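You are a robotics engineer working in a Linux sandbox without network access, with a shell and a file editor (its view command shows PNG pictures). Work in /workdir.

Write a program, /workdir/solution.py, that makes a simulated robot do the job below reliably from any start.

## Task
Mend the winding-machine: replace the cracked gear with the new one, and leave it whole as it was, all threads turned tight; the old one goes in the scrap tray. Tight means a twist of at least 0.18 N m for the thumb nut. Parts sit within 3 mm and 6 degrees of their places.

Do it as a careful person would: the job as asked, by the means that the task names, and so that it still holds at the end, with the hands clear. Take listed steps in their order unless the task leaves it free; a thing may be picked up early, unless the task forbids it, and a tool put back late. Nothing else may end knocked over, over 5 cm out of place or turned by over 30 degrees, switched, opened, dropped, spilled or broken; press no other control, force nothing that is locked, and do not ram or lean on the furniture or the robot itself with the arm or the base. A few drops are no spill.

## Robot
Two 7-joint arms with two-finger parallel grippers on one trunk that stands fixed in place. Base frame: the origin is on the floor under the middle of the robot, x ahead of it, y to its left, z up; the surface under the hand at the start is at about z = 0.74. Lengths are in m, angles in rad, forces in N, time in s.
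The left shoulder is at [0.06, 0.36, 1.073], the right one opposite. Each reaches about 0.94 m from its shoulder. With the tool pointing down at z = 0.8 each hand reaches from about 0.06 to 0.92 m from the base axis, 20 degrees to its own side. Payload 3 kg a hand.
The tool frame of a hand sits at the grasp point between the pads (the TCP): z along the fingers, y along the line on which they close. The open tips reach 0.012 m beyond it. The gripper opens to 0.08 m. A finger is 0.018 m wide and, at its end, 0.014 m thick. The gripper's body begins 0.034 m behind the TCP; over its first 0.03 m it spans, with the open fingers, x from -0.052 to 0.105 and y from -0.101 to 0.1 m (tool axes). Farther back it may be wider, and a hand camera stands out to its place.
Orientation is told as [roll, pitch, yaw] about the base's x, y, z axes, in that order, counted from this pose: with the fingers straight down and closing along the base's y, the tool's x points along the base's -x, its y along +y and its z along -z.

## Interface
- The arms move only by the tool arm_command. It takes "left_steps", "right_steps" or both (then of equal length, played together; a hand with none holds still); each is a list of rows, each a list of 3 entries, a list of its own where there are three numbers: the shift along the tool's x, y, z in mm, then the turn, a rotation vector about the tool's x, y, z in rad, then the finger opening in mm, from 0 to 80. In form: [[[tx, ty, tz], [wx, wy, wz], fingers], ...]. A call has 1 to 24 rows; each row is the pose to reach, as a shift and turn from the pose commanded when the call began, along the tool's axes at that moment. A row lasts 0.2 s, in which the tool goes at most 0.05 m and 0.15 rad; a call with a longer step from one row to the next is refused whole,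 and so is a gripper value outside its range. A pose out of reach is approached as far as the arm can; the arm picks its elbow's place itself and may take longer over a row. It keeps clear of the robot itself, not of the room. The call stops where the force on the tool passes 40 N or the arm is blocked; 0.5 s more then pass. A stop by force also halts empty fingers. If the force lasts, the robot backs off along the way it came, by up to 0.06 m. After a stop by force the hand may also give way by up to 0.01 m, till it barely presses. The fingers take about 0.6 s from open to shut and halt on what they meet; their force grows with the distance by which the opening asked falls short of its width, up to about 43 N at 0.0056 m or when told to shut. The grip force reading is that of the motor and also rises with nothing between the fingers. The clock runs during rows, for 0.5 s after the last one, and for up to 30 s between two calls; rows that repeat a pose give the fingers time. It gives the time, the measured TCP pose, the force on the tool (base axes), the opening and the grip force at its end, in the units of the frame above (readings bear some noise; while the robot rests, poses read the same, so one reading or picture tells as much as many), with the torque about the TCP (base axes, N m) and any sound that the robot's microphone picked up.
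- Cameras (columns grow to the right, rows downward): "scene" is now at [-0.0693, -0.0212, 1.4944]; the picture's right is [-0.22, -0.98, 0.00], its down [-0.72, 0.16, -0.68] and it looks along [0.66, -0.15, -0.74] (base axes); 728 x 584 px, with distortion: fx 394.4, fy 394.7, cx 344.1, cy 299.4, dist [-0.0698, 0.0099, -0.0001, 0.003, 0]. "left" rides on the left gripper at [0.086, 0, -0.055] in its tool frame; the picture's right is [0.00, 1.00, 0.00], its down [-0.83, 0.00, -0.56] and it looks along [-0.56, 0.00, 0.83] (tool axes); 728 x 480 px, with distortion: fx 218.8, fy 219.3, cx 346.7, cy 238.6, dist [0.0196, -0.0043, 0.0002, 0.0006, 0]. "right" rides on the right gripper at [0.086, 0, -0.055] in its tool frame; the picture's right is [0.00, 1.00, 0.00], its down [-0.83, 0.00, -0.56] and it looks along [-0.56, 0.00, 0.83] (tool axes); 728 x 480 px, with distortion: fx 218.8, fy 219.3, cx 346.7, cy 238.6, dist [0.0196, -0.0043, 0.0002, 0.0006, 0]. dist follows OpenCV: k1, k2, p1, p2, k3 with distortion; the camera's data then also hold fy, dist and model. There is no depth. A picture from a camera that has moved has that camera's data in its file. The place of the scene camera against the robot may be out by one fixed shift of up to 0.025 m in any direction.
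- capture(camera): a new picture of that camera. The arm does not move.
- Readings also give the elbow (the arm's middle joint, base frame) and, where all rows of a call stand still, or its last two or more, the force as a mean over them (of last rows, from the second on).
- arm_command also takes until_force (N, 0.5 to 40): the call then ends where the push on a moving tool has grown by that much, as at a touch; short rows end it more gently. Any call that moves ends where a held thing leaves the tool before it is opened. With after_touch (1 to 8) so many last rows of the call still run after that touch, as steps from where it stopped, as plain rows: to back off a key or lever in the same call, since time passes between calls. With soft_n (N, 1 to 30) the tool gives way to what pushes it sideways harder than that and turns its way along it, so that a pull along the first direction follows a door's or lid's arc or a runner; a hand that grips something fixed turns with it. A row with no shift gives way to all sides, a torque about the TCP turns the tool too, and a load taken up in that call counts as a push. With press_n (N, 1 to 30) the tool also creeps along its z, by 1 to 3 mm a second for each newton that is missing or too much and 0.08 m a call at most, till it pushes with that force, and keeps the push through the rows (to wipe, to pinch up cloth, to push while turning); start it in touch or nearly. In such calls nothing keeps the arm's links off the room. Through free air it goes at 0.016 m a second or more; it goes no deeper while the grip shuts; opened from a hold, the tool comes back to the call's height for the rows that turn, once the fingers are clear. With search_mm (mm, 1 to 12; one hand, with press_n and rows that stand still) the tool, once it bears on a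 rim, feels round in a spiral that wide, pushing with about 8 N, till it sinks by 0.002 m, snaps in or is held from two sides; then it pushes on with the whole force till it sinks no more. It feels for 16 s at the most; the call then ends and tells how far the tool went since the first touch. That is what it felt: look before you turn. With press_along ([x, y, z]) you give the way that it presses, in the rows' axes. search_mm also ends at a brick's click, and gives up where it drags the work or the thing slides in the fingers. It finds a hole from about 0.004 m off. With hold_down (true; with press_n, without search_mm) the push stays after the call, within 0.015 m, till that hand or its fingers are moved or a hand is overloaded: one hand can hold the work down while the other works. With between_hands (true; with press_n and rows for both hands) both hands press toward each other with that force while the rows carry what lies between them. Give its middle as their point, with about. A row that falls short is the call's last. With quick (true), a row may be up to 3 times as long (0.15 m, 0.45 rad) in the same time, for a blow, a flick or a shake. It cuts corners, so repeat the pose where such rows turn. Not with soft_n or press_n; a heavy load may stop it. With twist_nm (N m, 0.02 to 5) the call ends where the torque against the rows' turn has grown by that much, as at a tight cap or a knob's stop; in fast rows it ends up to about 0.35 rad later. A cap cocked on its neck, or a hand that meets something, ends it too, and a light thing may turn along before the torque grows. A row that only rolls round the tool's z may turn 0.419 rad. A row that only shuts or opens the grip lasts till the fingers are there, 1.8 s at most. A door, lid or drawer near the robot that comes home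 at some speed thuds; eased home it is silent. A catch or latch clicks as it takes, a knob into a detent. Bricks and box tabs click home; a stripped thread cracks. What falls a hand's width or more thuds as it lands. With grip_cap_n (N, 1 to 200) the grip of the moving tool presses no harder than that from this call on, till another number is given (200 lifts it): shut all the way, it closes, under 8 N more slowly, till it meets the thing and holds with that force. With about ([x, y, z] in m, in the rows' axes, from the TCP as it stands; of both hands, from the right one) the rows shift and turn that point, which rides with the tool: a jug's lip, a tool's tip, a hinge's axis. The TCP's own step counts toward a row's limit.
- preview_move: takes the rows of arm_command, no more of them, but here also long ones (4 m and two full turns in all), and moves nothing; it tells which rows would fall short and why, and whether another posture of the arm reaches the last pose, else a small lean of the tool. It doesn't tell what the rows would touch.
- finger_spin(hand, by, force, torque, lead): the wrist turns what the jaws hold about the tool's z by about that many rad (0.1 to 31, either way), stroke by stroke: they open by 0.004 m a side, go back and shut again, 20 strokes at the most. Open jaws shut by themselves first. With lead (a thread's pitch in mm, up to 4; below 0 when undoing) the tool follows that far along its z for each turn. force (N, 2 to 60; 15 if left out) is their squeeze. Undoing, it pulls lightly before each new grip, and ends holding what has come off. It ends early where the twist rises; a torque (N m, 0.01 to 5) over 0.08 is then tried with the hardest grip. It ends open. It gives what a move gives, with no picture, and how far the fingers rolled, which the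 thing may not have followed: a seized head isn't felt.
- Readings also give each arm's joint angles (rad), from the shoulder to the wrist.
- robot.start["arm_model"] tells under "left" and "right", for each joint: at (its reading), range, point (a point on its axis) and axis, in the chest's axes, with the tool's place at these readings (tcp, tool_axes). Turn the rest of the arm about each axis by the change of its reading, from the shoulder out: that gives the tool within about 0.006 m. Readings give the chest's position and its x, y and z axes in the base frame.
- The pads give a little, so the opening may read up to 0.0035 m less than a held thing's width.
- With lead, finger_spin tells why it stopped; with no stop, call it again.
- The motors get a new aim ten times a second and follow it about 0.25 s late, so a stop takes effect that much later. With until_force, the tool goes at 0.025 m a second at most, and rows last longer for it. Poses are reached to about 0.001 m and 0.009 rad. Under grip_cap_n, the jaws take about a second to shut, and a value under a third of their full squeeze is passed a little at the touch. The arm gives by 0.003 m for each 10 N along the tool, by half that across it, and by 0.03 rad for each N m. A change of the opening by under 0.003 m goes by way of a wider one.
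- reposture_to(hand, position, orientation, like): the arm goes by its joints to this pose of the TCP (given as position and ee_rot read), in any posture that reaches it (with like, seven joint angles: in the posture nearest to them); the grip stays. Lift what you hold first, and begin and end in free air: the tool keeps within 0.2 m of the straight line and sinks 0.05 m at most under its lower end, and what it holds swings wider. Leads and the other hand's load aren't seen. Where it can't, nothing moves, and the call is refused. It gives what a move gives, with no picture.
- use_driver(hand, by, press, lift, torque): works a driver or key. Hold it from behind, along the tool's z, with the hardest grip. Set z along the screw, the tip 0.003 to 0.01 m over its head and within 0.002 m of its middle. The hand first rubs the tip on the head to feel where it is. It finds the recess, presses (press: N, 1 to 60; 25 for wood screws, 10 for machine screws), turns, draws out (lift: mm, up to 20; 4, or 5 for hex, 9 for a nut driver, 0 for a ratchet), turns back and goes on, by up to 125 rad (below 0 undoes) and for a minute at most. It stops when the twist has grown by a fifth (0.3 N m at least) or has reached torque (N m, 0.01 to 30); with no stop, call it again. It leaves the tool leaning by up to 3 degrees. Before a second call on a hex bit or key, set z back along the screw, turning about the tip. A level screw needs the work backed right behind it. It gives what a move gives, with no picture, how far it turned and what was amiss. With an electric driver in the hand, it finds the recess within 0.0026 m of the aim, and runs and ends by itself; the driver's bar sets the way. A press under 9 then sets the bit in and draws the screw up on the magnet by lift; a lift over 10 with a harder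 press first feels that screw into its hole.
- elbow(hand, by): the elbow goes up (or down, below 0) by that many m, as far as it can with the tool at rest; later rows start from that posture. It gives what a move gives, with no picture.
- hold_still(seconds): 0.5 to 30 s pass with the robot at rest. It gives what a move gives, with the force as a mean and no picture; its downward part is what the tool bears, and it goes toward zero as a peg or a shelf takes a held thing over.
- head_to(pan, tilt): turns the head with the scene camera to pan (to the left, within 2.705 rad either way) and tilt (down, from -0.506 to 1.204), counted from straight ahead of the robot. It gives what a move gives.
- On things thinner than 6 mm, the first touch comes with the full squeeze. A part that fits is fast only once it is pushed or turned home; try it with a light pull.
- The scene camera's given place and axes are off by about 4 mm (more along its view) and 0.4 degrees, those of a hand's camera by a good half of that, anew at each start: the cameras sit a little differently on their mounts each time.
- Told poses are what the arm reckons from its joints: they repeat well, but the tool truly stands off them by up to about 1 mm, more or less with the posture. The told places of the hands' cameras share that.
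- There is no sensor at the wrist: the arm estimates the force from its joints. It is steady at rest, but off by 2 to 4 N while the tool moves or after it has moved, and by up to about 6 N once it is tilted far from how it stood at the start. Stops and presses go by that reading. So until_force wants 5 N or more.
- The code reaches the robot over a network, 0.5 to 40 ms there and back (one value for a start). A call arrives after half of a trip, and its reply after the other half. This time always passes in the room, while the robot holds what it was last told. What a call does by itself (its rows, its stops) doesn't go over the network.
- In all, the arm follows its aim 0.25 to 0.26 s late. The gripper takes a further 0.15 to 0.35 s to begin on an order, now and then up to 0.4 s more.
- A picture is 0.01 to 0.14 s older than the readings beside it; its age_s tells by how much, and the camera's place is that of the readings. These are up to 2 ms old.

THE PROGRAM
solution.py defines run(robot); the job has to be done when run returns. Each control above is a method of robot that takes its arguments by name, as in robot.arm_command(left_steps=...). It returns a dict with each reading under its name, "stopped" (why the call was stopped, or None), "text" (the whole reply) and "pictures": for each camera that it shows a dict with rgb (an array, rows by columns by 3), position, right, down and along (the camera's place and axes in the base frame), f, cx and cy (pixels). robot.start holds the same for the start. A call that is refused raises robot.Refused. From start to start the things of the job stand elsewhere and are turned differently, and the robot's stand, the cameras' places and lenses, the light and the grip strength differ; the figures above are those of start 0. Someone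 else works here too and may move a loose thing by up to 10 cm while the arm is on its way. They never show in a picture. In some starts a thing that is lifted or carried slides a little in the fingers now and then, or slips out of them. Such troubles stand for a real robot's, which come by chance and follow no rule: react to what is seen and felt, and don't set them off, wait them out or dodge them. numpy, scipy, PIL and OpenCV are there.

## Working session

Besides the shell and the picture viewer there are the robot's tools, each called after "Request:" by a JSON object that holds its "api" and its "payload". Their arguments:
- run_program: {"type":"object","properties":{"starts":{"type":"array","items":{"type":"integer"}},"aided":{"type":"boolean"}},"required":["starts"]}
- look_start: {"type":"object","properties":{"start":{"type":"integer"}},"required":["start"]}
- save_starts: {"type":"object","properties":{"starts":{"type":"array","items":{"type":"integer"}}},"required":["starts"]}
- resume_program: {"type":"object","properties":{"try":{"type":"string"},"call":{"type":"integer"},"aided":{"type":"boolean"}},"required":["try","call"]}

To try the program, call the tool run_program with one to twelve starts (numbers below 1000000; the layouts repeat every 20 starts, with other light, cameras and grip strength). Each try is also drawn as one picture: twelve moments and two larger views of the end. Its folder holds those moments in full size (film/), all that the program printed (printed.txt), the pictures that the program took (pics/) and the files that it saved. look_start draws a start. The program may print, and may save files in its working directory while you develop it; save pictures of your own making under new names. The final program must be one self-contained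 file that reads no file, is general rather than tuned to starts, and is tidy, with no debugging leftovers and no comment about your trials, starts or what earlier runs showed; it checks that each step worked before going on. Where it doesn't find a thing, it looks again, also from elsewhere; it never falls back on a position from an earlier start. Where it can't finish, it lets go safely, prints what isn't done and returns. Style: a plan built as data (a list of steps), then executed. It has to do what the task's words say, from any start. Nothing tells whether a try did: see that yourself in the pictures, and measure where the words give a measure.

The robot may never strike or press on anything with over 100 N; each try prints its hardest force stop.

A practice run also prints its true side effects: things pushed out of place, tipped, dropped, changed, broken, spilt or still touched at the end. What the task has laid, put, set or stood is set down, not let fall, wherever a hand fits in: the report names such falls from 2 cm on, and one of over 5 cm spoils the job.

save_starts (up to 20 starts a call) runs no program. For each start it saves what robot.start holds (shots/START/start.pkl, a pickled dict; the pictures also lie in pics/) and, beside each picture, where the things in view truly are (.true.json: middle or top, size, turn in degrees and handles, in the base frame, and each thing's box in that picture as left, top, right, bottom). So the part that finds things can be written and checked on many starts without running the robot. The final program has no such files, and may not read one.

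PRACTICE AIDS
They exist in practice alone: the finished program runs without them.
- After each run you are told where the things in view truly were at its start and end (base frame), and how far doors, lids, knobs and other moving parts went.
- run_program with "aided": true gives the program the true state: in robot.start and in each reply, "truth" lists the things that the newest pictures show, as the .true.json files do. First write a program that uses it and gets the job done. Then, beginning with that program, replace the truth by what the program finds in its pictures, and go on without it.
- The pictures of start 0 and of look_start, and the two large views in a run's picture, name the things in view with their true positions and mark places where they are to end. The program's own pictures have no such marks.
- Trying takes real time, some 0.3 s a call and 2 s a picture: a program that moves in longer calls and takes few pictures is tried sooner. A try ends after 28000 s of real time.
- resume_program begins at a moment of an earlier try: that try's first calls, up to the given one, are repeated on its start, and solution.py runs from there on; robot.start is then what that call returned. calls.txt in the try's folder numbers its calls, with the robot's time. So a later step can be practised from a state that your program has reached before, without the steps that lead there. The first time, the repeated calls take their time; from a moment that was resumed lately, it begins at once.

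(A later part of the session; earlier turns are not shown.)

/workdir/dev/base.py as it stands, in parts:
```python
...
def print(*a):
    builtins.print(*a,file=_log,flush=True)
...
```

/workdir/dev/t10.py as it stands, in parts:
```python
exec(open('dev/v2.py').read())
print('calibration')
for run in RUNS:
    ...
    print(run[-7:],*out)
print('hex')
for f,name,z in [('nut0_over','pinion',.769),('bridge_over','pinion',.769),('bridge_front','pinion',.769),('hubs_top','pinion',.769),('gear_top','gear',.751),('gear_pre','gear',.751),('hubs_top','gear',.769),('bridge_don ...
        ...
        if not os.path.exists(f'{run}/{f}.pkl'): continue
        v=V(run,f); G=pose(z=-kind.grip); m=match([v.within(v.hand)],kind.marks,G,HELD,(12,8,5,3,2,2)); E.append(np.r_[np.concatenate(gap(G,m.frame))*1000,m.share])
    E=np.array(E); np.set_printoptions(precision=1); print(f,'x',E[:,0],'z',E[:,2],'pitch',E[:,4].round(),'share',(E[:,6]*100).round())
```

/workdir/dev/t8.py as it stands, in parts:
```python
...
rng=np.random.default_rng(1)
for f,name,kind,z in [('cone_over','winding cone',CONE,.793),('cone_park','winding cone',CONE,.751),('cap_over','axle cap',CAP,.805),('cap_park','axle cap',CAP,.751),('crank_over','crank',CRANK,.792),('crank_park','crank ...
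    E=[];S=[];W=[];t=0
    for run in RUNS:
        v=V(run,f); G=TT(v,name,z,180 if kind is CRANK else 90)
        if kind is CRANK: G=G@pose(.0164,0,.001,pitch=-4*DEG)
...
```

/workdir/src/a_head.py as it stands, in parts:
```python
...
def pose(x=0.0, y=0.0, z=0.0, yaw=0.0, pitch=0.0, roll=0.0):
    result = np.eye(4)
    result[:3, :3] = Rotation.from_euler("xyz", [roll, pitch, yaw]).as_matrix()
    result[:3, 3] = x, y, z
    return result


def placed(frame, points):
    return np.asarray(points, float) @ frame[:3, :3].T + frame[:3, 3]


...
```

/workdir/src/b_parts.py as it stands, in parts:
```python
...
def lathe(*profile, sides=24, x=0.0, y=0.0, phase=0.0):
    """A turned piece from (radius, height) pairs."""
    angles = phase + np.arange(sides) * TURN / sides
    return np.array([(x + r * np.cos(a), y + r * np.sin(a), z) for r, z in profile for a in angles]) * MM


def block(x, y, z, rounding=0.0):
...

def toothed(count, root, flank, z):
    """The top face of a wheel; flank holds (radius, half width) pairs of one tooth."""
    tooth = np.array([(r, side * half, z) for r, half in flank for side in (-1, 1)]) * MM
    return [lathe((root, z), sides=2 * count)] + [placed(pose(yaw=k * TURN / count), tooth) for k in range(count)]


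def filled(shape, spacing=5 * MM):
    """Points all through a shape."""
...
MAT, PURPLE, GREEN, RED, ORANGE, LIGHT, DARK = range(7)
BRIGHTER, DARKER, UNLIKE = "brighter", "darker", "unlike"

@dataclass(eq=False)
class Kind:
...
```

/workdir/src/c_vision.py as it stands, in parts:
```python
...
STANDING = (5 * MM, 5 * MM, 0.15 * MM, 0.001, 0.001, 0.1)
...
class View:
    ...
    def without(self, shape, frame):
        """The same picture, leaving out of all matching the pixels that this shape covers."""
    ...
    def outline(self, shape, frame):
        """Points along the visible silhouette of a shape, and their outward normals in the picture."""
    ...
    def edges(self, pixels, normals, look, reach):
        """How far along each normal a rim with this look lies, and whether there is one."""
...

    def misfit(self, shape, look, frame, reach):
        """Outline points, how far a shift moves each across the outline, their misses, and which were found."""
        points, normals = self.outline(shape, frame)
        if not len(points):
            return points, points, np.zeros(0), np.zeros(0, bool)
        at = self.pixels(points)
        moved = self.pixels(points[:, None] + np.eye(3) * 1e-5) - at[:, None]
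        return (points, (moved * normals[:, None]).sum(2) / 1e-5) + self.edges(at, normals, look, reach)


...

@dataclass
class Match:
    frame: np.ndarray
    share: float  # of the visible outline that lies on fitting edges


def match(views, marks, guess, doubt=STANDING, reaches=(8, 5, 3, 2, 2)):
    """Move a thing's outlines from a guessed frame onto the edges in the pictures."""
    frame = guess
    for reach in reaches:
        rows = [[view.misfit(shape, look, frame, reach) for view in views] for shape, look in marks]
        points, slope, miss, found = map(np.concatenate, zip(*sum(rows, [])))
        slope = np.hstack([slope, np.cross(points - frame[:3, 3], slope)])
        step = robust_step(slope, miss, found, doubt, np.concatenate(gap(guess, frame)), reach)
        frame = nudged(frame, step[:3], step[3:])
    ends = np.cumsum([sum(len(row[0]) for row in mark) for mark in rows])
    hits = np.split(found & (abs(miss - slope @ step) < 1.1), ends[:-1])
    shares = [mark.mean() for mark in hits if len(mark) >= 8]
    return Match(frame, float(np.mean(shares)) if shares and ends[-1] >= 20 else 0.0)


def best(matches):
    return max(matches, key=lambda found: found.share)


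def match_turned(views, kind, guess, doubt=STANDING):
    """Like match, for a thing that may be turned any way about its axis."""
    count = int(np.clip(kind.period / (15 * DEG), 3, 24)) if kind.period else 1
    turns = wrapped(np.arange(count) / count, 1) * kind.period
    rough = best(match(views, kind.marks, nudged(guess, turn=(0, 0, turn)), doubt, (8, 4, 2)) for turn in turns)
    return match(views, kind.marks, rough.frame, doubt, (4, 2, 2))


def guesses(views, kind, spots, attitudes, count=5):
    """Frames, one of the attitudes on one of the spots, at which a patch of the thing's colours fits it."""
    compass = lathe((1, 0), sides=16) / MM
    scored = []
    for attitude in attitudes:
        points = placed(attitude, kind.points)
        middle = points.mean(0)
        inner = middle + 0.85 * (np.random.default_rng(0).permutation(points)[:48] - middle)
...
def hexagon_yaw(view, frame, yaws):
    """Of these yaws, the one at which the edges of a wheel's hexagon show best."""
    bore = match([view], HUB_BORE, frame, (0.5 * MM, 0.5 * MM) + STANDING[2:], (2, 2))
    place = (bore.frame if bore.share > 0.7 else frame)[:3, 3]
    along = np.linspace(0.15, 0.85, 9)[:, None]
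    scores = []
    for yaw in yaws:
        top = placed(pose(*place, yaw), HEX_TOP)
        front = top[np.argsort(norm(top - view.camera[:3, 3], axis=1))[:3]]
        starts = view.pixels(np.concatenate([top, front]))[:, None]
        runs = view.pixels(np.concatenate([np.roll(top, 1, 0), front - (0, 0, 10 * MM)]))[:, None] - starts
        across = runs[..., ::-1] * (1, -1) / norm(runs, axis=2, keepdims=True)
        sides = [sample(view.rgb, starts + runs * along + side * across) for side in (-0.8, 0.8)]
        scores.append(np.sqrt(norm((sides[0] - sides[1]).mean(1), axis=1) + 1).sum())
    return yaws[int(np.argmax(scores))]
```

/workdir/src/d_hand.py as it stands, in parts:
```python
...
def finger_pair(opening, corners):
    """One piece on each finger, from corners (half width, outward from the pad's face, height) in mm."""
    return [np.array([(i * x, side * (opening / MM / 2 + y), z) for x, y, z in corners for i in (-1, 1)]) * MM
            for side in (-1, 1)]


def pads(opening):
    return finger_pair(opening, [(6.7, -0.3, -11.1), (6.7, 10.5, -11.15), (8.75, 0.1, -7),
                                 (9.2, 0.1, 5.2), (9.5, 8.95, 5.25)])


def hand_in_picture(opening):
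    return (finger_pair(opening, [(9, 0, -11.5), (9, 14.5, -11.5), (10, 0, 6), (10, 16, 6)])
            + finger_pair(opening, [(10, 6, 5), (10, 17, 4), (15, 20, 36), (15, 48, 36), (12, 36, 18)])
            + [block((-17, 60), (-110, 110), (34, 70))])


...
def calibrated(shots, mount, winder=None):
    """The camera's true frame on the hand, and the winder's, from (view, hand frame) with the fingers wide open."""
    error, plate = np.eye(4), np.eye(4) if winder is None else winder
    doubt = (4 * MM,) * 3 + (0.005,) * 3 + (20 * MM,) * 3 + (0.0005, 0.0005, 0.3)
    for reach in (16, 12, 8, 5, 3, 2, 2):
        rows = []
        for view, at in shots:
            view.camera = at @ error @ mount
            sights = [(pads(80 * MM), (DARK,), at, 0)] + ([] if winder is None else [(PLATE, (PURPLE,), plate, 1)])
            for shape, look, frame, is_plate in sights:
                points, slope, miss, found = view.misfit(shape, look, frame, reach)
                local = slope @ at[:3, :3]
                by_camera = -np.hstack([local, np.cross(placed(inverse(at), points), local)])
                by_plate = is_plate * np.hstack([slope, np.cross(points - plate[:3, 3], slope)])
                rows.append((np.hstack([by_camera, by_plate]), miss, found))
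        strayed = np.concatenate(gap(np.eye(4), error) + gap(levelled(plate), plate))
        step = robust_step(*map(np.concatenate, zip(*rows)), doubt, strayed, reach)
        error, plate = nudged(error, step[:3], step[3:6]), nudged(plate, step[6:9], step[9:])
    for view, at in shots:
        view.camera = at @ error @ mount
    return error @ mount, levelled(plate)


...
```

View /workdir/v/c.png

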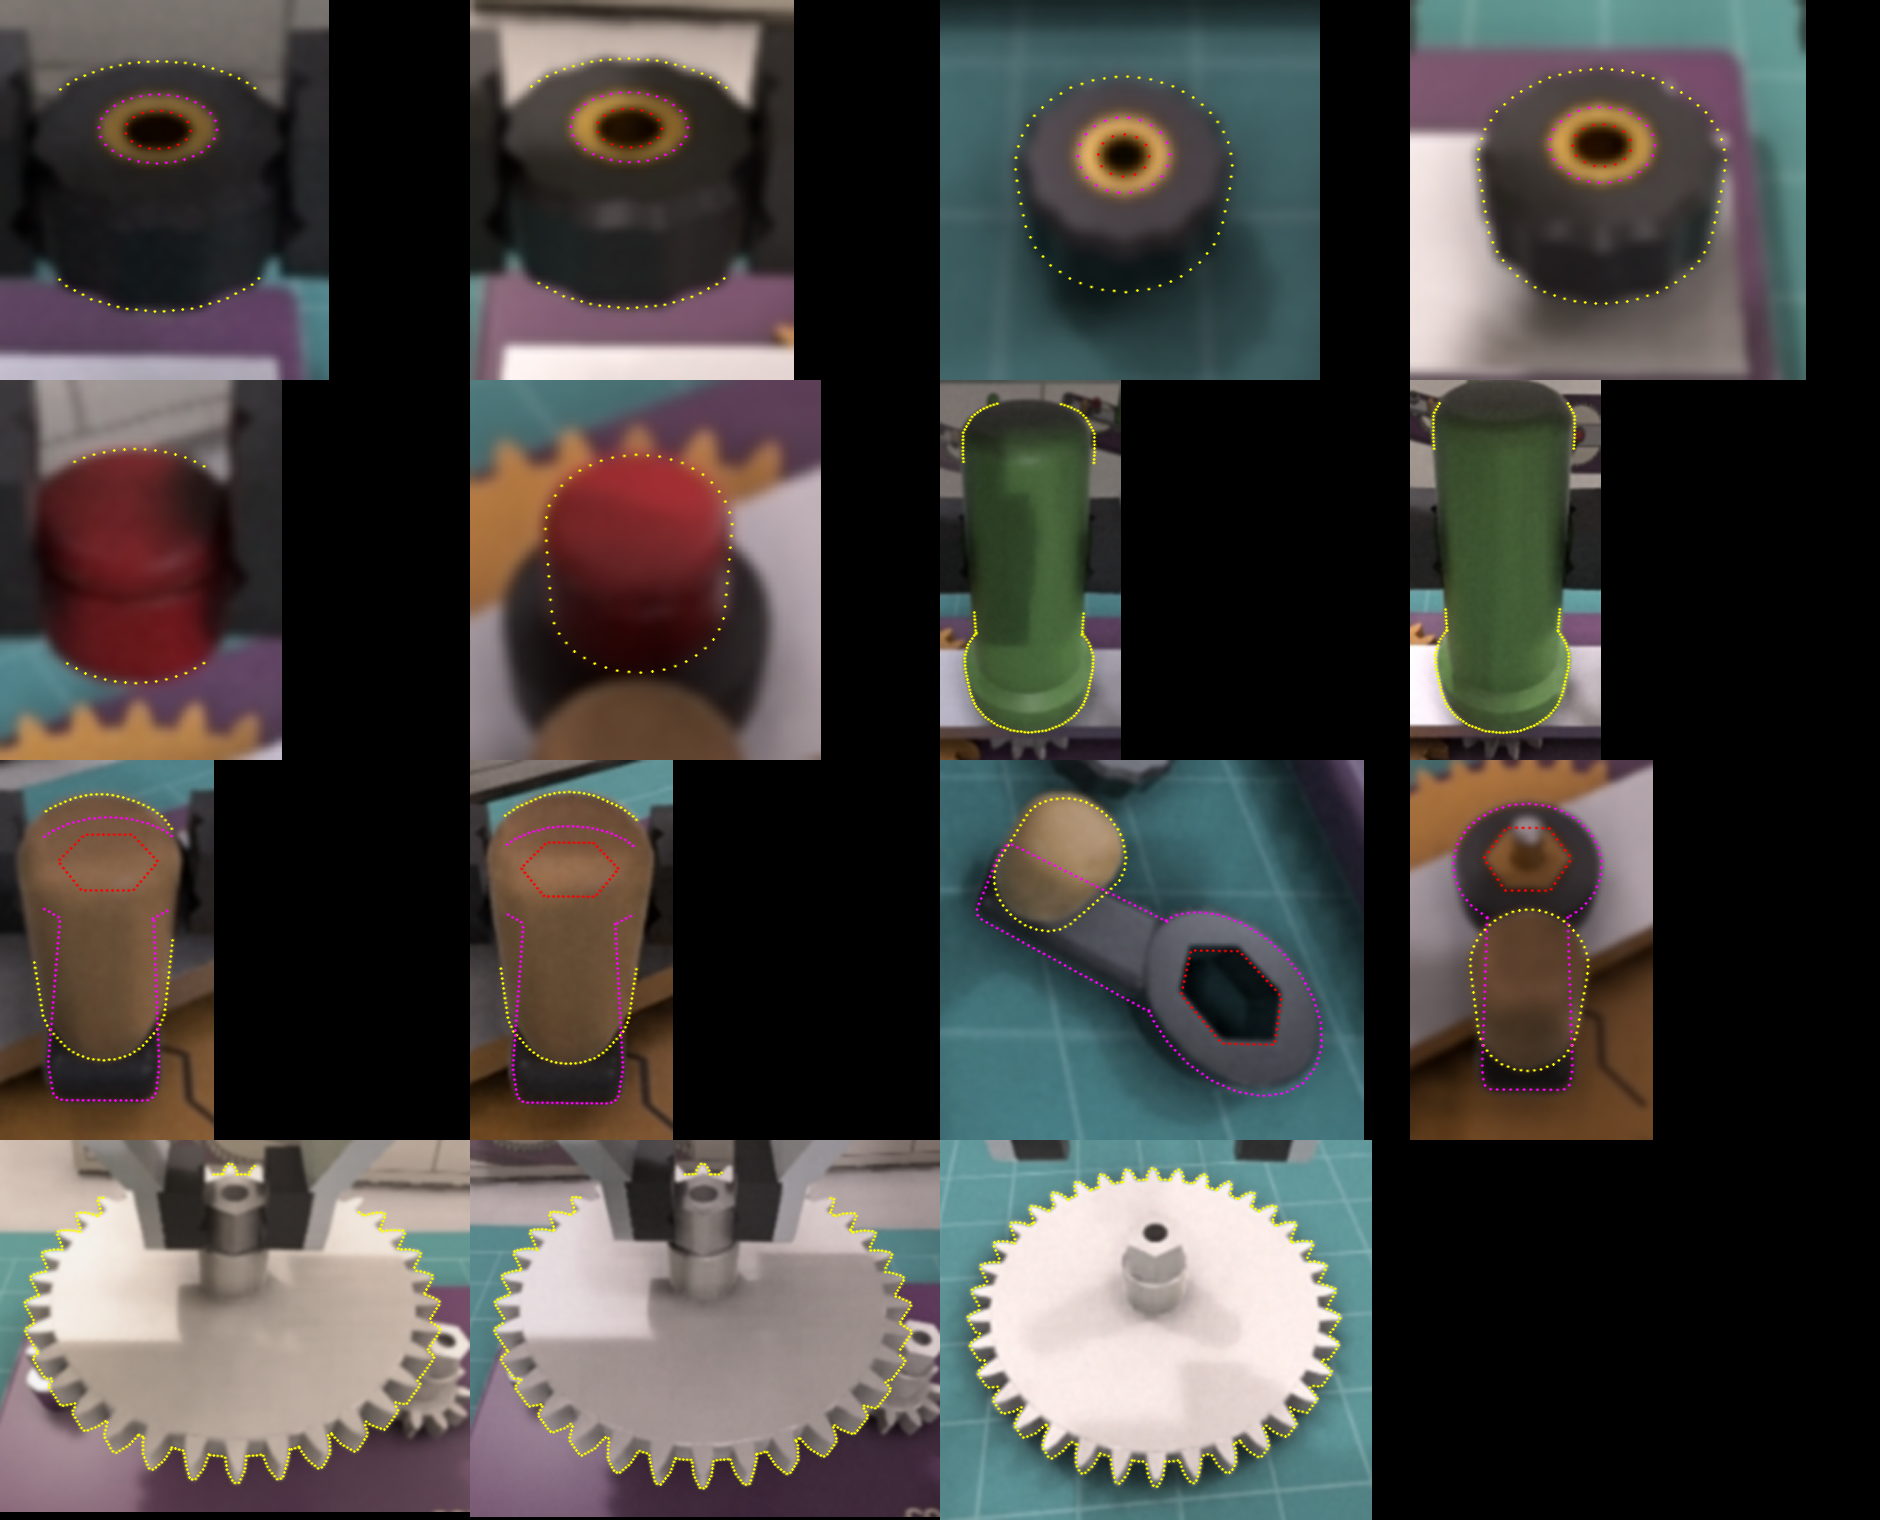

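```bash
cd /workdir; python - <<'E'
s=open('src/b_parts.py').read()
s=s.replace('''def toothed(count, root, flank, z):
    """The top face of a wheel; flank holds (radius, half width) pairs of one tooth."""
    tooth = np.array([(r, side * half, z) for r, half in flank for side in (-1, 1)]) * MM
    return [lathe((root, z), sides=2 * count)] + [placed(pose(yaw=k * TURN / count), tooth) for k in range(count)]
''','''def toothed(count, root, flank, heights):
    """A wheel; flank holds the (radius, half width) pairs of one tooth."""
    tooth = np.array([(r, side * half, z) for r, half in flank for side in (-1, 1) for z in heights]) * MM
    disc = lathe(*[(root, z) for z in heights], sides=2 * count)
    return [disc] + [placed(pose(yaw=k * TURN / count), tooth) for k in range(count)]
''')
s=s[:s.index('@dataclass(eq=False)')]+'''@dataclass
class Mark:
    """An outline that can be matched in a picture."""
    shape: list
    look: object       # its colours, or how it differs from what is around it
    behind: list = ()  # a shape of the same thing that may cover it


@dataclass(eq=False)
class Kind:
    """What a thing looks like, and how it is held and seated."""
    solid: list
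    colours: tuple
    marks: list
    sure: float = 0.6       # share of its outlines that must fit for it to count as seen
    period: float = 0.0     # turn after which its outline looks the same; 0 if it is round
    grip: float = 0.0       # height of the TCP over its foot
    width: float = 0.0      # between the pads
    opening: float = 0.0    # of the fingers as they come and go
    grip_turn: float = 0.0  # between two directions from which it can be held; 0 if any will do
    seat_turn: float = 0.0  # between two directions in which it fits its seat; 0 if any will do
    entry: float = 0.0      # height over its seat at which it is free of the winder
    push: float = 8.0       # N that seat it
    lean: float = 0.0       # pitch in which it comes to rest

    @cached_property
    def points(self):
        return filled(self.solid)

    @cached_property
    def height(self):
        return self.points[:, 2].max()


AXLE_Y, PINION_Y, STUD_Y = 30.0, -42.6, 100.0
THREAD_PITCH, THREAD_LENGTH = 1 * MM, 6 * MM

PLATE = [block((-65.2, 65.2), (-125.3, 125.3), (2.3, 16.2), rounding=4.8)]
PINS = [lathe((3, 16), (3, 62), y=AXLE_Y)] + [lathe((7, 16), (7, 32), (3, 52), y=y) for y in (-STUD_Y, STUD_Y)]
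WINDER = Kind(PLATE + PINS, (PURPLE,), [Mark(PLATE, (PURPLE,))], sure=0.7, period=180 * DEG)

TRAY_BODY = [np.concatenate([lathe((10, 1), (12, 19), x=x, y=y) for x in (-68.3, 68.3) for y in (-63, 63)])]
TRAY = Kind(TRAY_BODY, (LIGHT, DARK), [Mark(TRAY_BODY, (LIGHT, DARK)), Mark(TRAY_BODY, UNLIKE)],
            sure=0.5, period=180 * DEG)
TRAY_FLOOR = 4 * MM

HEX_TOP = lathe((8.1, 35), sides=6)
HUB = [lathe((9.6, 0), (9.6, 24)), lathe((8.1, 24), (8.1, 35), sides=6)]
HUB_BORE = Mark([lathe((3.3, 35))], DARKER)
PINION_TEETH = toothed(12, 14.5, [(13.5, 2.0), (17.5, 1.9), (20.6, 0.7)], (0.5, 8.4))
PINION = Kind([lathe((20.6, 0), (20.6, 9))] + HUB, (LIGHT,), [Mark(PINION_TEETH + HUB, (LIGHT, DARK))],
              sure=0.45, period=30 * DEG, grip=36.5 * MM, opening=60 * MM)


def gear_kind(colour, sure):
    flank = [(49, 2.7), (53.5, 1.95), (56.3, 0.65)]
    marks = [Mark(toothed(36, 50.15, flank, (1, 9.1)), (colour, DARK)),
             Mark(toothed(36, 50.15, flank, (9.1,)), BRIGHTER)]
    return Kind([lathe((56.3, 0), (56.3, 9))] + HUB, (colour,), marks, sure, period=10 * DEG, grip=36.5 * MM,
                width=14.5 * MM, opening=34 * MM, grip_turn=60 * DEG, seat_turn=60 * DEG, entry=44 * MM)


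NEW_GEAR, CRACKED_GEAR = gear_kind(LIGHT, sure=0.45), gear_kind(ORANGE, sure=0.4)

BRIDGE_TOP = [block((-116.1, 116.1), (-18.1, 18.1), (7.9, 7.9))]
BRIDGE_HOLES = [lathe((r, 8), x=x) for r, x in ((10.1, AXLE_Y), (10.1, PINION_Y), (3.6, STUD_Y), (3.6, -STUD_Y))]
BRIDGE = Kind([block((-116, 116), (-18, 18), (0, 8))], (LIGHT,),
              [Mark(BRIDGE_TOP, (LIGHT,)), Mark(BRIDGE_HOLES, DARKER)], sure=0.66, period=TURN,
              grip=13.5 * MM, width=36 * MM, opening=50 * MM, grip_turn=180 * DEG, seat_turn=TURN, entry=30 * MM)

NUT_KNOB = [lathe((12.9, 5.4), (13.2, 14.5), (11.9, 16))]
NUT = Kind(NUT_KNOB + [lathe((7, 0), (7, 6))], (DARK, LIGHT, ORANGE),
           [Mark(NUT_KNOB, DARKER), Mark([lathe((5.55, 16.2))], BRIGHTER), Mark([lathe((3.1, 16.1))], DARKER)],
           grip=15 * MM, width=25.2 * MM, opening=36 * MM, entry=12 * MM)

CRANK_ARM = block((-42.3, 0), (-7.3, 7.3), (2.9, 12), rounding=1.5)
CRANK_HANDLE = [lathe((6.8, 12.4), (8, 15.4), (8, 36.6), (7.2, 38.6), (4.8, 40.3), x=-34.6)]
CRANK = Kind([lathe((14, 0), (14, 11)), CRANK_ARM] + CRANK_HANDLE, (DARK, LIGHT, ORANGE),
             [Mark(CRANK_HANDLE, UNLIKE), Mark([lathe((14.2, 9.8)), CRANK_ARM], DARKER, CRANK_HANDLE),
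              Mark([lathe((8.3, 11.1), sides=6, phase=90 * DEG)], UNLIKE, CRANK_HANDLE)],
             period=TURN, grip=13.5 * MM, width=28 * MM, opening=44 * MM, grip_turn=180 * DEG, seat_turn=TURN,
             entry=20 * MM, lean=-4 * DEG)

CAP_BODY = [lathe((8.9, 0.1), (8.85, 11.6), (8.5, 12.3))]
CAP = Kind(CAP_BODY, (RED,), [Mark(CAP_BODY, (RED,))], sure=0.55,
           grip=14.5 * MM, width=17.2 * MM, opening=34 * MM, entry=8 * MM, push=16.0)

CONE_BODY = [lathe((21.9, 0), (21.9, 13.6)), lathe((17.8, 10), (13.6, 76), (13, 79.5), (11.7, 81.2))]
CONE = Kind(CONE_BODY, (GREEN,), [Mark(CONE_BODY, (GREEN,))], sure=0.55,
            grip=57 * MM, width=30 * MM, opening=50 * MM, seat_turn=60 * DEG, entry=11 * MM)


'''
open('src/b_parts.py','w').write(s)
s=open('src/c_vision.py').read()
s=s.replace('''    def misfit(self, shape, look, frame, reach):''','''    def misfit(self, mark, frame, reach):''').replace('''        points, normals = self.outline(shape, frame)
        if not''','''        points, normals = (self.without(mark.behind, frame) if mark.behind else self).outline(mark.shape, frame)
        if not''').replace("self.edges(at, normals, look, reach)","self.edges(at, normals, mark.look, reach)").replace("[[view.misfit(shape, look, frame, reach) for view in views] for shape, look in marks]","[[view.misfit(mark, frame, reach) for view in views] for mark in marks]")
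s=s.replace("match([view], HUB_BORE, frame, (0.5 * MM, 0.5 * MM) + STANDING[2:], (2, 2))","match([view], [HUB_BORE], frame, reaches=(4, 3, 2))").replace("and ends[-1] >= 20 ","")
open('src/c_vision.py','w').write(s)
s=open('src/d_hand.py').read()
s=s.replace('''            sights = [(pads(80 * MM), (DARK,), at, 0)] + ([] if winder is None else [(PLATE, (PURPLE,), plate, 1)])
            for shape, look, frame, is_plate in sights:
                points, slope, miss, found = view.misfit(shape, look, frame, reach)''','''            sights = [(OPEN_PADS, at, 0)] + ([] if winder is None else [(WINDER.marks[0], plate, 1)])
            for mark, frame, is_plate in sights:
                points, slope, miss, found = view.misfit(mark, frame, reach)''')
old=s[s.index('def pads'):s.index('def hand_in_picture')]
s=s.replace(old,'''OPEN_PADS = Mark(finger_pair(80 * MM, [(6.7, -0.3, -11.1), (6.7, 10.5, -11.15), (8.75, 0.1, -7),
                                       (9.2, 0.1, 5.2), (9.5, 8.95, 5.25)]), (DARK,))


''')
open('src/d_hand.py','w').write(s)
s=open('dev/t10.py').read()
s=s[:s.index("print('calibration')")]+s[s.index("print('hex')"):]
s=s.replace("G=pose(z=-kind.grip)","G=pose(z=-kind.grip,pitch=-3*DEG*(kind is CRANK))")
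open('dev/t10.py','w').write(s)
s=open('dev/t8.py').read().replace("180 if kind is CRANK","180 if kind in (CRANK,BRIDGE)").replace("+[(f,'winder base',WINDER,.751) for f in ['cone_over','cap_over','nut0_over','nut1_over','bridge_over','bridge_up','cap_park']]","")
open('dev/t8.py','w').write(s)
E
python dev/t10.py; python dev/t8.py | cut -c1-21,50-
```

```text
hex
nut0_over pinion [-0.5 -0.5 -0.5 -5.5 -0.  22.  -0.5 -1.  -1.   0.5 -0. ]
bridge_over pinion [ 1.  -0.5  0.5 -1.   0.5  2.5 -0.  -1.5  1.  -1.   2. ]
bridge_front pinion [-0.5 -1.  -2.  -0.  -0.  -0.5  0.5  1.5  0.5 -0.  -0.5]
hubs_top pinion [-1.5  0.5 -1.5  0.5 -1.5 -1.  -0.5 -2. ]
gear_top gear [-2.5  0.5  6.5  1.   0.5 -0.5  0.5 -2.  -3.5  0.   1. ]
gear_pre gear [ 3.5 -1.5  1.   3.  -2.  -0.5 -0.5  0.5]
hubs_top gear [ 10.5   1.5  -5.5   0.   -2.5   1.  -10.5]
bridge_done gear [ 0.5  7.5  2.5  1.  -0.5 -2.   2. ]
gear_done gear [ 1.  -1.   3.   2.  15.5  0.5 -3.5]
open_front cracked gear [ -2.5   1.  -10.5   2.   -2.5  -3.5   0.   -2.  -29.  -23.   -1. ]
held
cone_grip x [ 0.2  1.7 -0.3  0.9 -0.2 -0.4  0.1  0.7 -0.9 -0.2 -0. ] z [-0.4  0.  -0.3  0.6 -0.3 -0.1 -0.8 -0.2  0.1  0.5  0.8] pitch [  25.   15.   -8.    4.   71.   -5.   39. -180.    9.   26.   -6.] share [72. 81. 63. 61. 84. 83. 82. 75. 64. 85. 76.]
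cap_up x [ 0.   0.2 -0.1  0.1  0.2 -0.   0.2  0.2 -0.1  0.1 -0. ] z [-0.2  0.8 -1.2 -0.5  0.8 -0.1  0.7 -0.   0.8 -0.5 -1. ] pitch [ 11.  25.  -7.  17.  19. -10.  30.  22. -32.  22.  -2.] share [ 96. 100.  93.  97. 100. 100. 100. 100. 100. 100. 100.]
crank_grip x [ 0.3  1.  -0.6 -0.7  0.8 -1.   0.2 -0.6 -0.8 -0.8 -0.5] z [2.3 2.2 2.2 2.9 2.2 1.6 1.8 1.5 2.6 2.3 2. ] pitch [-29. -27. -27. -24. -23. -18. -14.   0. -15. -27. -30.] share [91. 93. 90. 92. 94. 90. 94. 94. 92. 95. 93.]
nut0_up x [ 0.3 -0.   0.1 -0.   0.5 -0.   1.1  0.4  0.2  0.1  0.2] z [-0.6 -0.  -1.  -1.1 -0.3 -0.6 -0.6 -0.7 -0.5 -0.9 -1.2] pitch [-6.  5. -5.  2.  4. -8. 12.  2. -0. -7. -1.] share [100. 100. 100. 100. 100. 100.  99. 100. 100. 100.  97.]
nut1_up x [ 0.1  0.1  0.2  0.2  0.  -0.2  0.9 -0.  -0.3 -0.9 -0.3] z [-0.4 -0.1 -0.9 -0.4 -0.6 -0.2  0.6 -1.2 -0.3 -1.  -0.4] pitch [-15.   2.  -2.   7.  -3.  -6.   3.  -9. -17. -16.  -4.] share [ 96.  92. 100. 100.  99. 100.  94. 100.  96. 100. 100.]
bridge_up x [ 0.1  1.8 -0.1  0.8  0.1  0.1 -0.9  0.2  0.7  0.5  0.6] z [-0.1 -0.5 -0.5  0.3  0.   0.1  0.4 -0.1 -0.2  0.7  0. ] pitch [-3. -3. -5.  1.  1. -5.  4.  1. -1. -4.  2.] share [92. 96. 94. 93. 96. 95. 95. 92. 88. 95. 92.]
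bridge_hover x [ 2.1  1.5  0.7 -0.7 -0.8  1.6 -1.9  2.3] z [ 0.  -0.4 -6.   0.2  0.2  0.5  0.6  0.7] pitch [ -1.  -6.   3.  -2.  -3.  -1. -61.  -2.] share [79. 83. 85. 85. 82. 77. 12. 83.]
gear_hover x [ 1.   1.5 -0.1 -0.6 -2.   0.  -0.4 -0.1] z [ 0.  -0.6  0.5  0.2 -0.3  0.2 -0.3  4.5] pitch [  3.  -2. -10.  -1.   1.   0.  -5. -52.] share [74. 78. 75. 74. 77. 80. 78. 10.]
cone_over   ing cone max [ 1.36  1.05 45.21] share [0.83 0.87 0.92 0.97] wrong [0.93 0.94 0.95] 0.01s
cone_park   ing cone  [ 2.04  1.05 54.48] share [0.93 0.94 0.95 0.98] wrong [0.96 0.97 0.99] 0.01s
cap_over    axle cap  [ 0.88  0.85 25.28] share [0.74 0.77 0.84 0.88] wrong [0.25 0.49 0.52] 0.00s
cap_park    axle cap  [ 2.07  0.9  23.76] share [0.93 0.96 1.   1.  ] wrong [0.21 0.26 0.7 ] 0.00s
crank_over  crank     [ 1.69  0.84 15.23] share [0.86 0.86 0.89 0.94] wrong [0.37 0.41 0.45] 0.01s
crank_park  crank     [1.43 0.75 8.02] share [0.83 0.87 0.9  0.92] wrong [0.39 0.4  0.4 ] 0.01s
nut0_over   humb nut 1.32  0.91 31.86] share [0.95 0.97 0.98 1.  ] wrong [0.28 0.29 0.3 ] 0.01s
nut1_over   humb nut  [ 1.52  1.19 40.57] share [0.96 0.97 0.98 1.  ] wrong [0.34 0.35 0.4 ] 0.01s
nut0_park   humb nut 1.39  0.88 45.76] share [0.91 0.95 0.98 1.  ] wrong [0.31 0.4  0.42] 0.01s
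bridge_over r bridge  [1.29 0.74 5.42] share [0.78 0.8  0.83 0.86] wrong [0.5  0.5  0.51] 0.02s
bridge_park r bridge  [0.98 1.14 5.63] share [1. 1. 1. 1.] wrong [0.47 0.49 0.52] 0.02s
open_front  ked gear  [1.03 0.88 9.47] share [0.73 0.73 0.73 0.77] wrong [0.09 0.1  0.11] 0.08s
gear_top    gear      [1.33 2.07 8.91] share [0.84 0.86 0.9  0.95] wrong [0.08 0.09 0.09] 0.08s
bare_front  pinion    [ 3.08  7.33 32.95] share [0.33 0.74 0.84 0.9 ] wrong [0.11 0.14 0.17] 0.02s
open_front  pinion   .53 1.1  5.55] share [0.66 0.7  0.77 0.85] wrong [0.11 0.11 0.12] 0.02s
```

```bash
cd /workdir; ls; ls src dev; cat src/a_head.py src/b_parts.py
```

```text
dev
pics
runs
shots
solution.py
src
start0
v
dev:
ba.py
base.py
cal_cam.pkl
cal_told.pkl
colours.py
e1.py
e2.py
e3.py
e4.py
e5.py
e6.py
e7.py
e8.py
events.py
mont.py
old
shapes0.py
t1.py
t10.py
t11.py
t2.py
t3.py
t4.py
t5.py
t6.py
t7.py
t8.py
t9.py
v2.py
vt.py

src:
a_head.py
b_parts.py
c_vision.py
d_hand.py
"""Mend the cone winder: strip it down to the cracked gear, swap that gear, build it up again.

PLAN, at the end of this file, lists the steps. Each step looks at what it is about to handle,
does its work, and checks the outcome; a step that went wrong is tried again from what is seen.

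Frames are 4x4 matrices in the robot's base frame, all with z up in their usual attitude.
A part's frame lies on its axis at its foot. The winder's lies under the middle of its plate,
y along the bridge. A hand's lies at the TCP, y along the closing line, x away from its camera.
"""
import copy
from dataclasses import dataclass
from functools import cached_property

import cv2
import numpy as np
from scipy.spatial import ConvexHull, cKDTree
from scipy.spatial.transform import Rotation

MM = 0.001
DEG = np.pi / 180
TURN = 2 * np.pi


class Setback(Exception):
    """Something did not go as expected; the step may be tried again."""


# ---------------------------------------------------------------- geometry

inverse = np.linalg.inv
norm = np.linalg.norm


def pose(x=0.0, y=0.0, z=0.0, yaw=0.0, pitch=0.0, roll=0.0):
    result = np.eye(4)
    result[:3, :3] = Rotation.from_euler("xyz", [roll, pitch, yaw]).as_matrix()
    result[:3, 3] = x, y, z
    return result


def placed(frame, points):
    return np.asarray(points, float) @ frame[:3, :3].T + frame[:3, 3]


def nudged(frame, shift=(0, 0, 0), turn=(0, 0, 0)):
    """The frame shifted along the base's axes and turned about them at its own origin."""
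    result = frame.copy()
    result[:3, :3] = Rotation.from_rotvec(turn).as_matrix() @ frame[:3, :3]
    result[:3, 3] += shift
    return result


def raised(frame, height):
    return nudged(frame, (0, 0, height))


def levelled(frame):
    return pose(*frame[:3, 3], yaw_of(frame))


def gap(start, end):
    """Shift and turn, in the base's axes, that take one frame to the other."""
    turn = Rotation.from_matrix(end[:3, :3] @ start[:3, :3].T).as_rotvec()
    return end[:3, 3] - start[:3, 3], turn


def apart(a, b):
    """Level distance between two frames."""
    return norm(a[:2, 3] - b[:2, 3])


def above(a, b):
    return a[2, 3] - b[2, 3]


def yaw_of(frame):
    return np.arctan2(-frame[0, 1], frame[1, 1])


def tilt_of(frame):
    return np.arccos(np.clip(frame[2, 2], -1, 1))


def wrapped(angle, period=TURN):
    return (angle + period / 2) % period - period / 2


# ---------------------------------------------------------------- the things of the job
# A shape is a list of convex pieces, each given by its corners. Sizes here are written in mm.

def lathe(*profile, sides=24, x=0.0, y=0.0, phase=0.0):
    """A turned piece from (radius, height) pairs."""
    angles = phase + np.arange(sides) * TURN / sides
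    return np.array([(x + r * np.cos(a), y + r * np.sin(a), z) for r, z in profile for a in angles]) * MM


def block(x, y, z, rounding=0.0):
    low, high = np.array([x, y, z], float).T
    arc = np.linspace(0, TURN / 4, 4 if rounding else 1)
    ball = np.array([(np.cos(a) * np.cos(b), np.sin(a) * np.cos(b), np.sin(b)) for a in arc for b in arc])
    corner = (high - low) / 2 + (ball - 1) * rounding
    sides = [(i, j, k) for i in (-1, 1) for j in (-1, 1) for k in (-1, 1)]
    return np.concatenate([(low + high) / 2 + corner * side for side in sides]) * MM


def toothed(count, root, flank, heights):
    """A wheel; flank holds the (radius, half width) pairs of one tooth."""
    tooth = np.array([(r, side * half, z) for r, half in flank for side in (-1, 1) for z in heights]) * MM
    disc = lathe(*[(root, z) for z in heights], sides=2 * count)
    return [disc] + [placed(pose(yaw=k * TURN / count), tooth) for k in range(count)]


def filled(shape, spacing=5 * MM):
    """Points all through a shape."""
    points = []
    for piece in shape:
        axes = [np.linspace(a, b, 2 + int((b - a) / spacing)) for a, b in zip(piece.min(0), piece.max(0))]
        grid = np.stack(np.meshgrid(*axes), -1).reshape(-1, 3)
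        faces = ConvexHull(piece).equations
        points.append(grid[(grid @ faces[:, :3].T + faces[:, 3]).max(1) < 0.8 * MM])
    return np.concatenate(points)


MAT, PURPLE, GREEN, RED, ORANGE, LIGHT, DARK = range(7)
BRIGHTER, DARKER, UNLIKE = "brighter", "darker", "unlike"


@dataclass
class Mark:
    """An outline that can be matched in a picture."""
    shape: list
    look: object       # its colours, or how it differs from what is around it
    behind: list = ()  # a shape of the same thing that may cover it


@dataclass(eq=False)
class Kind:
    """What a thing looks like, and how it is held and seated."""
    solid: list
    colours: tuple
    marks: list
    sure: float = 0.6       # share of its outlines that must fit for it to count as seen
    period: float = 0.0     # turn after which its outline looks the same; 0 if it is round
    grip: float = 0.0       # height of the TCP over its foot
    width: float = 0.0      # between the pads
    opening: float = 0.0    # of the fingers as they come and go
    grip_turn: float = 0.0  # between two directions from which it can be held; 0 if any will do
    seat_turn: float = 0.0  # between two directions in which it fits its seat; 0 if any will do
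    entry: float = 0.0      # height over its seat at which it is free of the winder
    push: float = 8.0       # N that seat it
    lean: float = 0.0       # pitch in which it comes to rest

    @cached_property
    def points(self):
        return filled(self.solid)

    @cached_property
    def height(self):
        return self.points[:, 2].max()


AXLE_Y, PINION_Y, STUD_Y = 30.0, -42.6, 100.0
THREAD_PITCH, THREAD_LENGTH = 1 * MM, 6 * MM

PLATE = [block((-65.2, 65.2), (-125.3, 125.3), (2.3, 16.2), rounding=4.8)]
PINS = [lathe((3, 16), (3, 62), y=AXLE_Y)] + [lathe((7, 16), (7, 32), (3, 52), y=y) for y in (-STUD_Y, STUD_Y)]
WINDER = Kind(PLATE + PINS, (PURPLE,), [Mark(PLATE, (PURPLE,))], sure=0.7, period=180 * DEG)

TRAY_BODY = [np.concatenate([lathe((10, 1), (12, 19), x=x, y=y) for x in (-68.3, 68.3) for y in (-63, 63)])]
TRAY = Kind(TRAY_BODY, (LIGHT, DARK), [Mark(TRAY_BODY, (LIGHT, DARK)), Mark(TRAY_BODY, UNLIKE)],
            sure=0.5, period=180 * DEG)
TRAY_FLOOR = 4 * MM

HEX_TOP = lathe((8.1, 35), sides=6)
HUB = [lathe((9.6, 0), (9.6, 24)), lathe((8.1, 24), (8.1, 35), sides=6)]
HUB_BORE = Mark([lathe((3.3, 35))], DARKER)
PINION_TEETH = toothed(12, 14.5, [(13.5, 2.0), (17.5, 1.9), (20.6, 0.7)], (0.5, 8.4))
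PINION = Kind([lathe((20.6, 0), (20.6, 9))] + HUB, (LIGHT,), [Mark(PINION_TEETH + HUB, (LIGHT, DARK))],
              sure=0.45, period=30 * DEG, grip=36.5 * MM, opening=60 * MM)


def gear_kind(colour, sure):
    flank = [(49, 2.7), (53.5, 1.95), (56.3, 0.65)]
    marks = [Mark(toothed(36, 50.15, flank, (1, 9.1)), (colour, DARK)),
             Mark(toothed(36, 50.15, flank, (9.1,)), BRIGHTER)]
    return Kind([lathe((56.3, 0), (56.3, 9))] + HUB, (colour,), marks, sure, period=10 * DEG, grip=36.5 * MM,
                width=14.5 * MM, opening=34 * MM, grip_turn=60 * DEG, seat_turn=60 * DEG, entry=44 * MM)


NEW_GEAR, CRACKED_GEAR = gear_kind(LIGHT, sure=0.45), gear_kind(ORANGE, sure=0.4)

BRIDGE_TOP = [block((-116.1, 116.1), (-18.1, 18.1), (7.9, 7.9))]
BRIDGE_HOLES = [lathe((r, 8), x=x) for r, x in ((10.1, AXLE_Y), (10.1, PINION_Y), (3.6, STUD_Y), (3.6, -STUD_Y))]
BRIDGE = Kind([block((-116, 116), (-18, 18), (0, 8))], (LIGHT,),
              [Mark(BRIDGE_TOP, (LIGHT,)), Mark(BRIDGE_HOLES, DARKER)], sure=0.66, period=TURN,
              grip=13.5 * MM, width=36 * MM, opening=50 * MM, grip_turn=180 * DEG, seat_turn=TURN, entry=30 * MM)

NUT_KNOB = [lathe((12.9, 5.4), (13.2, 14.5), (11.9, 16))]
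NUT = Kind(NUT_KNOB + [lathe((7, 0), (7, 6))], (DARK, LIGHT, ORANGE),
           [Mark(NUT_KNOB, DARKER), Mark([lathe((5.55, 16.2))], BRIGHTER), Mark([lathe((3.1, 16.1))], DARKER)],
           grip=15 * MM, width=25.2 * MM, opening=36 * MM, entry=12 * MM)

CRANK_ARM = block((-42.3, 0), (-7.3, 7.3), (2.9, 12), rounding=1.5)
CRANK_HANDLE = [lathe((6.8, 12.4), (8, 15.4), (8, 36.6), (7.2, 38.6), (4.8, 40.3), x=-34.6)]
CRANK = Kind([lathe((14, 0), (14, 11)), CRANK_ARM] + CRANK_HANDLE, (DARK, LIGHT, ORANGE),
             [Mark(CRANK_HANDLE, UNLIKE), Mark([lathe((14.2, 9.8)), CRANK_ARM], DARKER, CRANK_HANDLE),
              Mark([lathe((8.3, 11.1), sides=6, phase=90 * DEG)], UNLIKE, CRANK_HANDLE)],
             period=TURN, grip=13.5 * MM, width=28 * MM, opening=44 * MM, grip_turn=180 * DEG, seat_turn=TURN,
             entry=20 * MM, lean=-4 * DEG)

CAP_BODY = [lathe((8.9, 0.1), (8.85, 11.6), (8.5, 12.3))]
CAP = Kind(CAP_BODY, (RED,), [Mark(CAP_BODY, (RED,))], sure=0.55,
           grip=14.5 * MM, width=17.2 * MM, opening=34 * MM, entry=8 * MM, push=16.0)

CONE_BODY = [lathe((21.9, 0), (21.9, 13.6)), lathe((17.8, 10), (13.6, 76), (13, 79.5), (11.7, 81.2))]
CONE = Kind(CONE_BODY, (GREEN,), [Mark(CONE_BODY, (GREEN,))], sure=0.55,
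            grip=57 * MM, width=30 * MM, opening=50 * MM, seat_turn=60 * DEG, entry=11 * MM)
```

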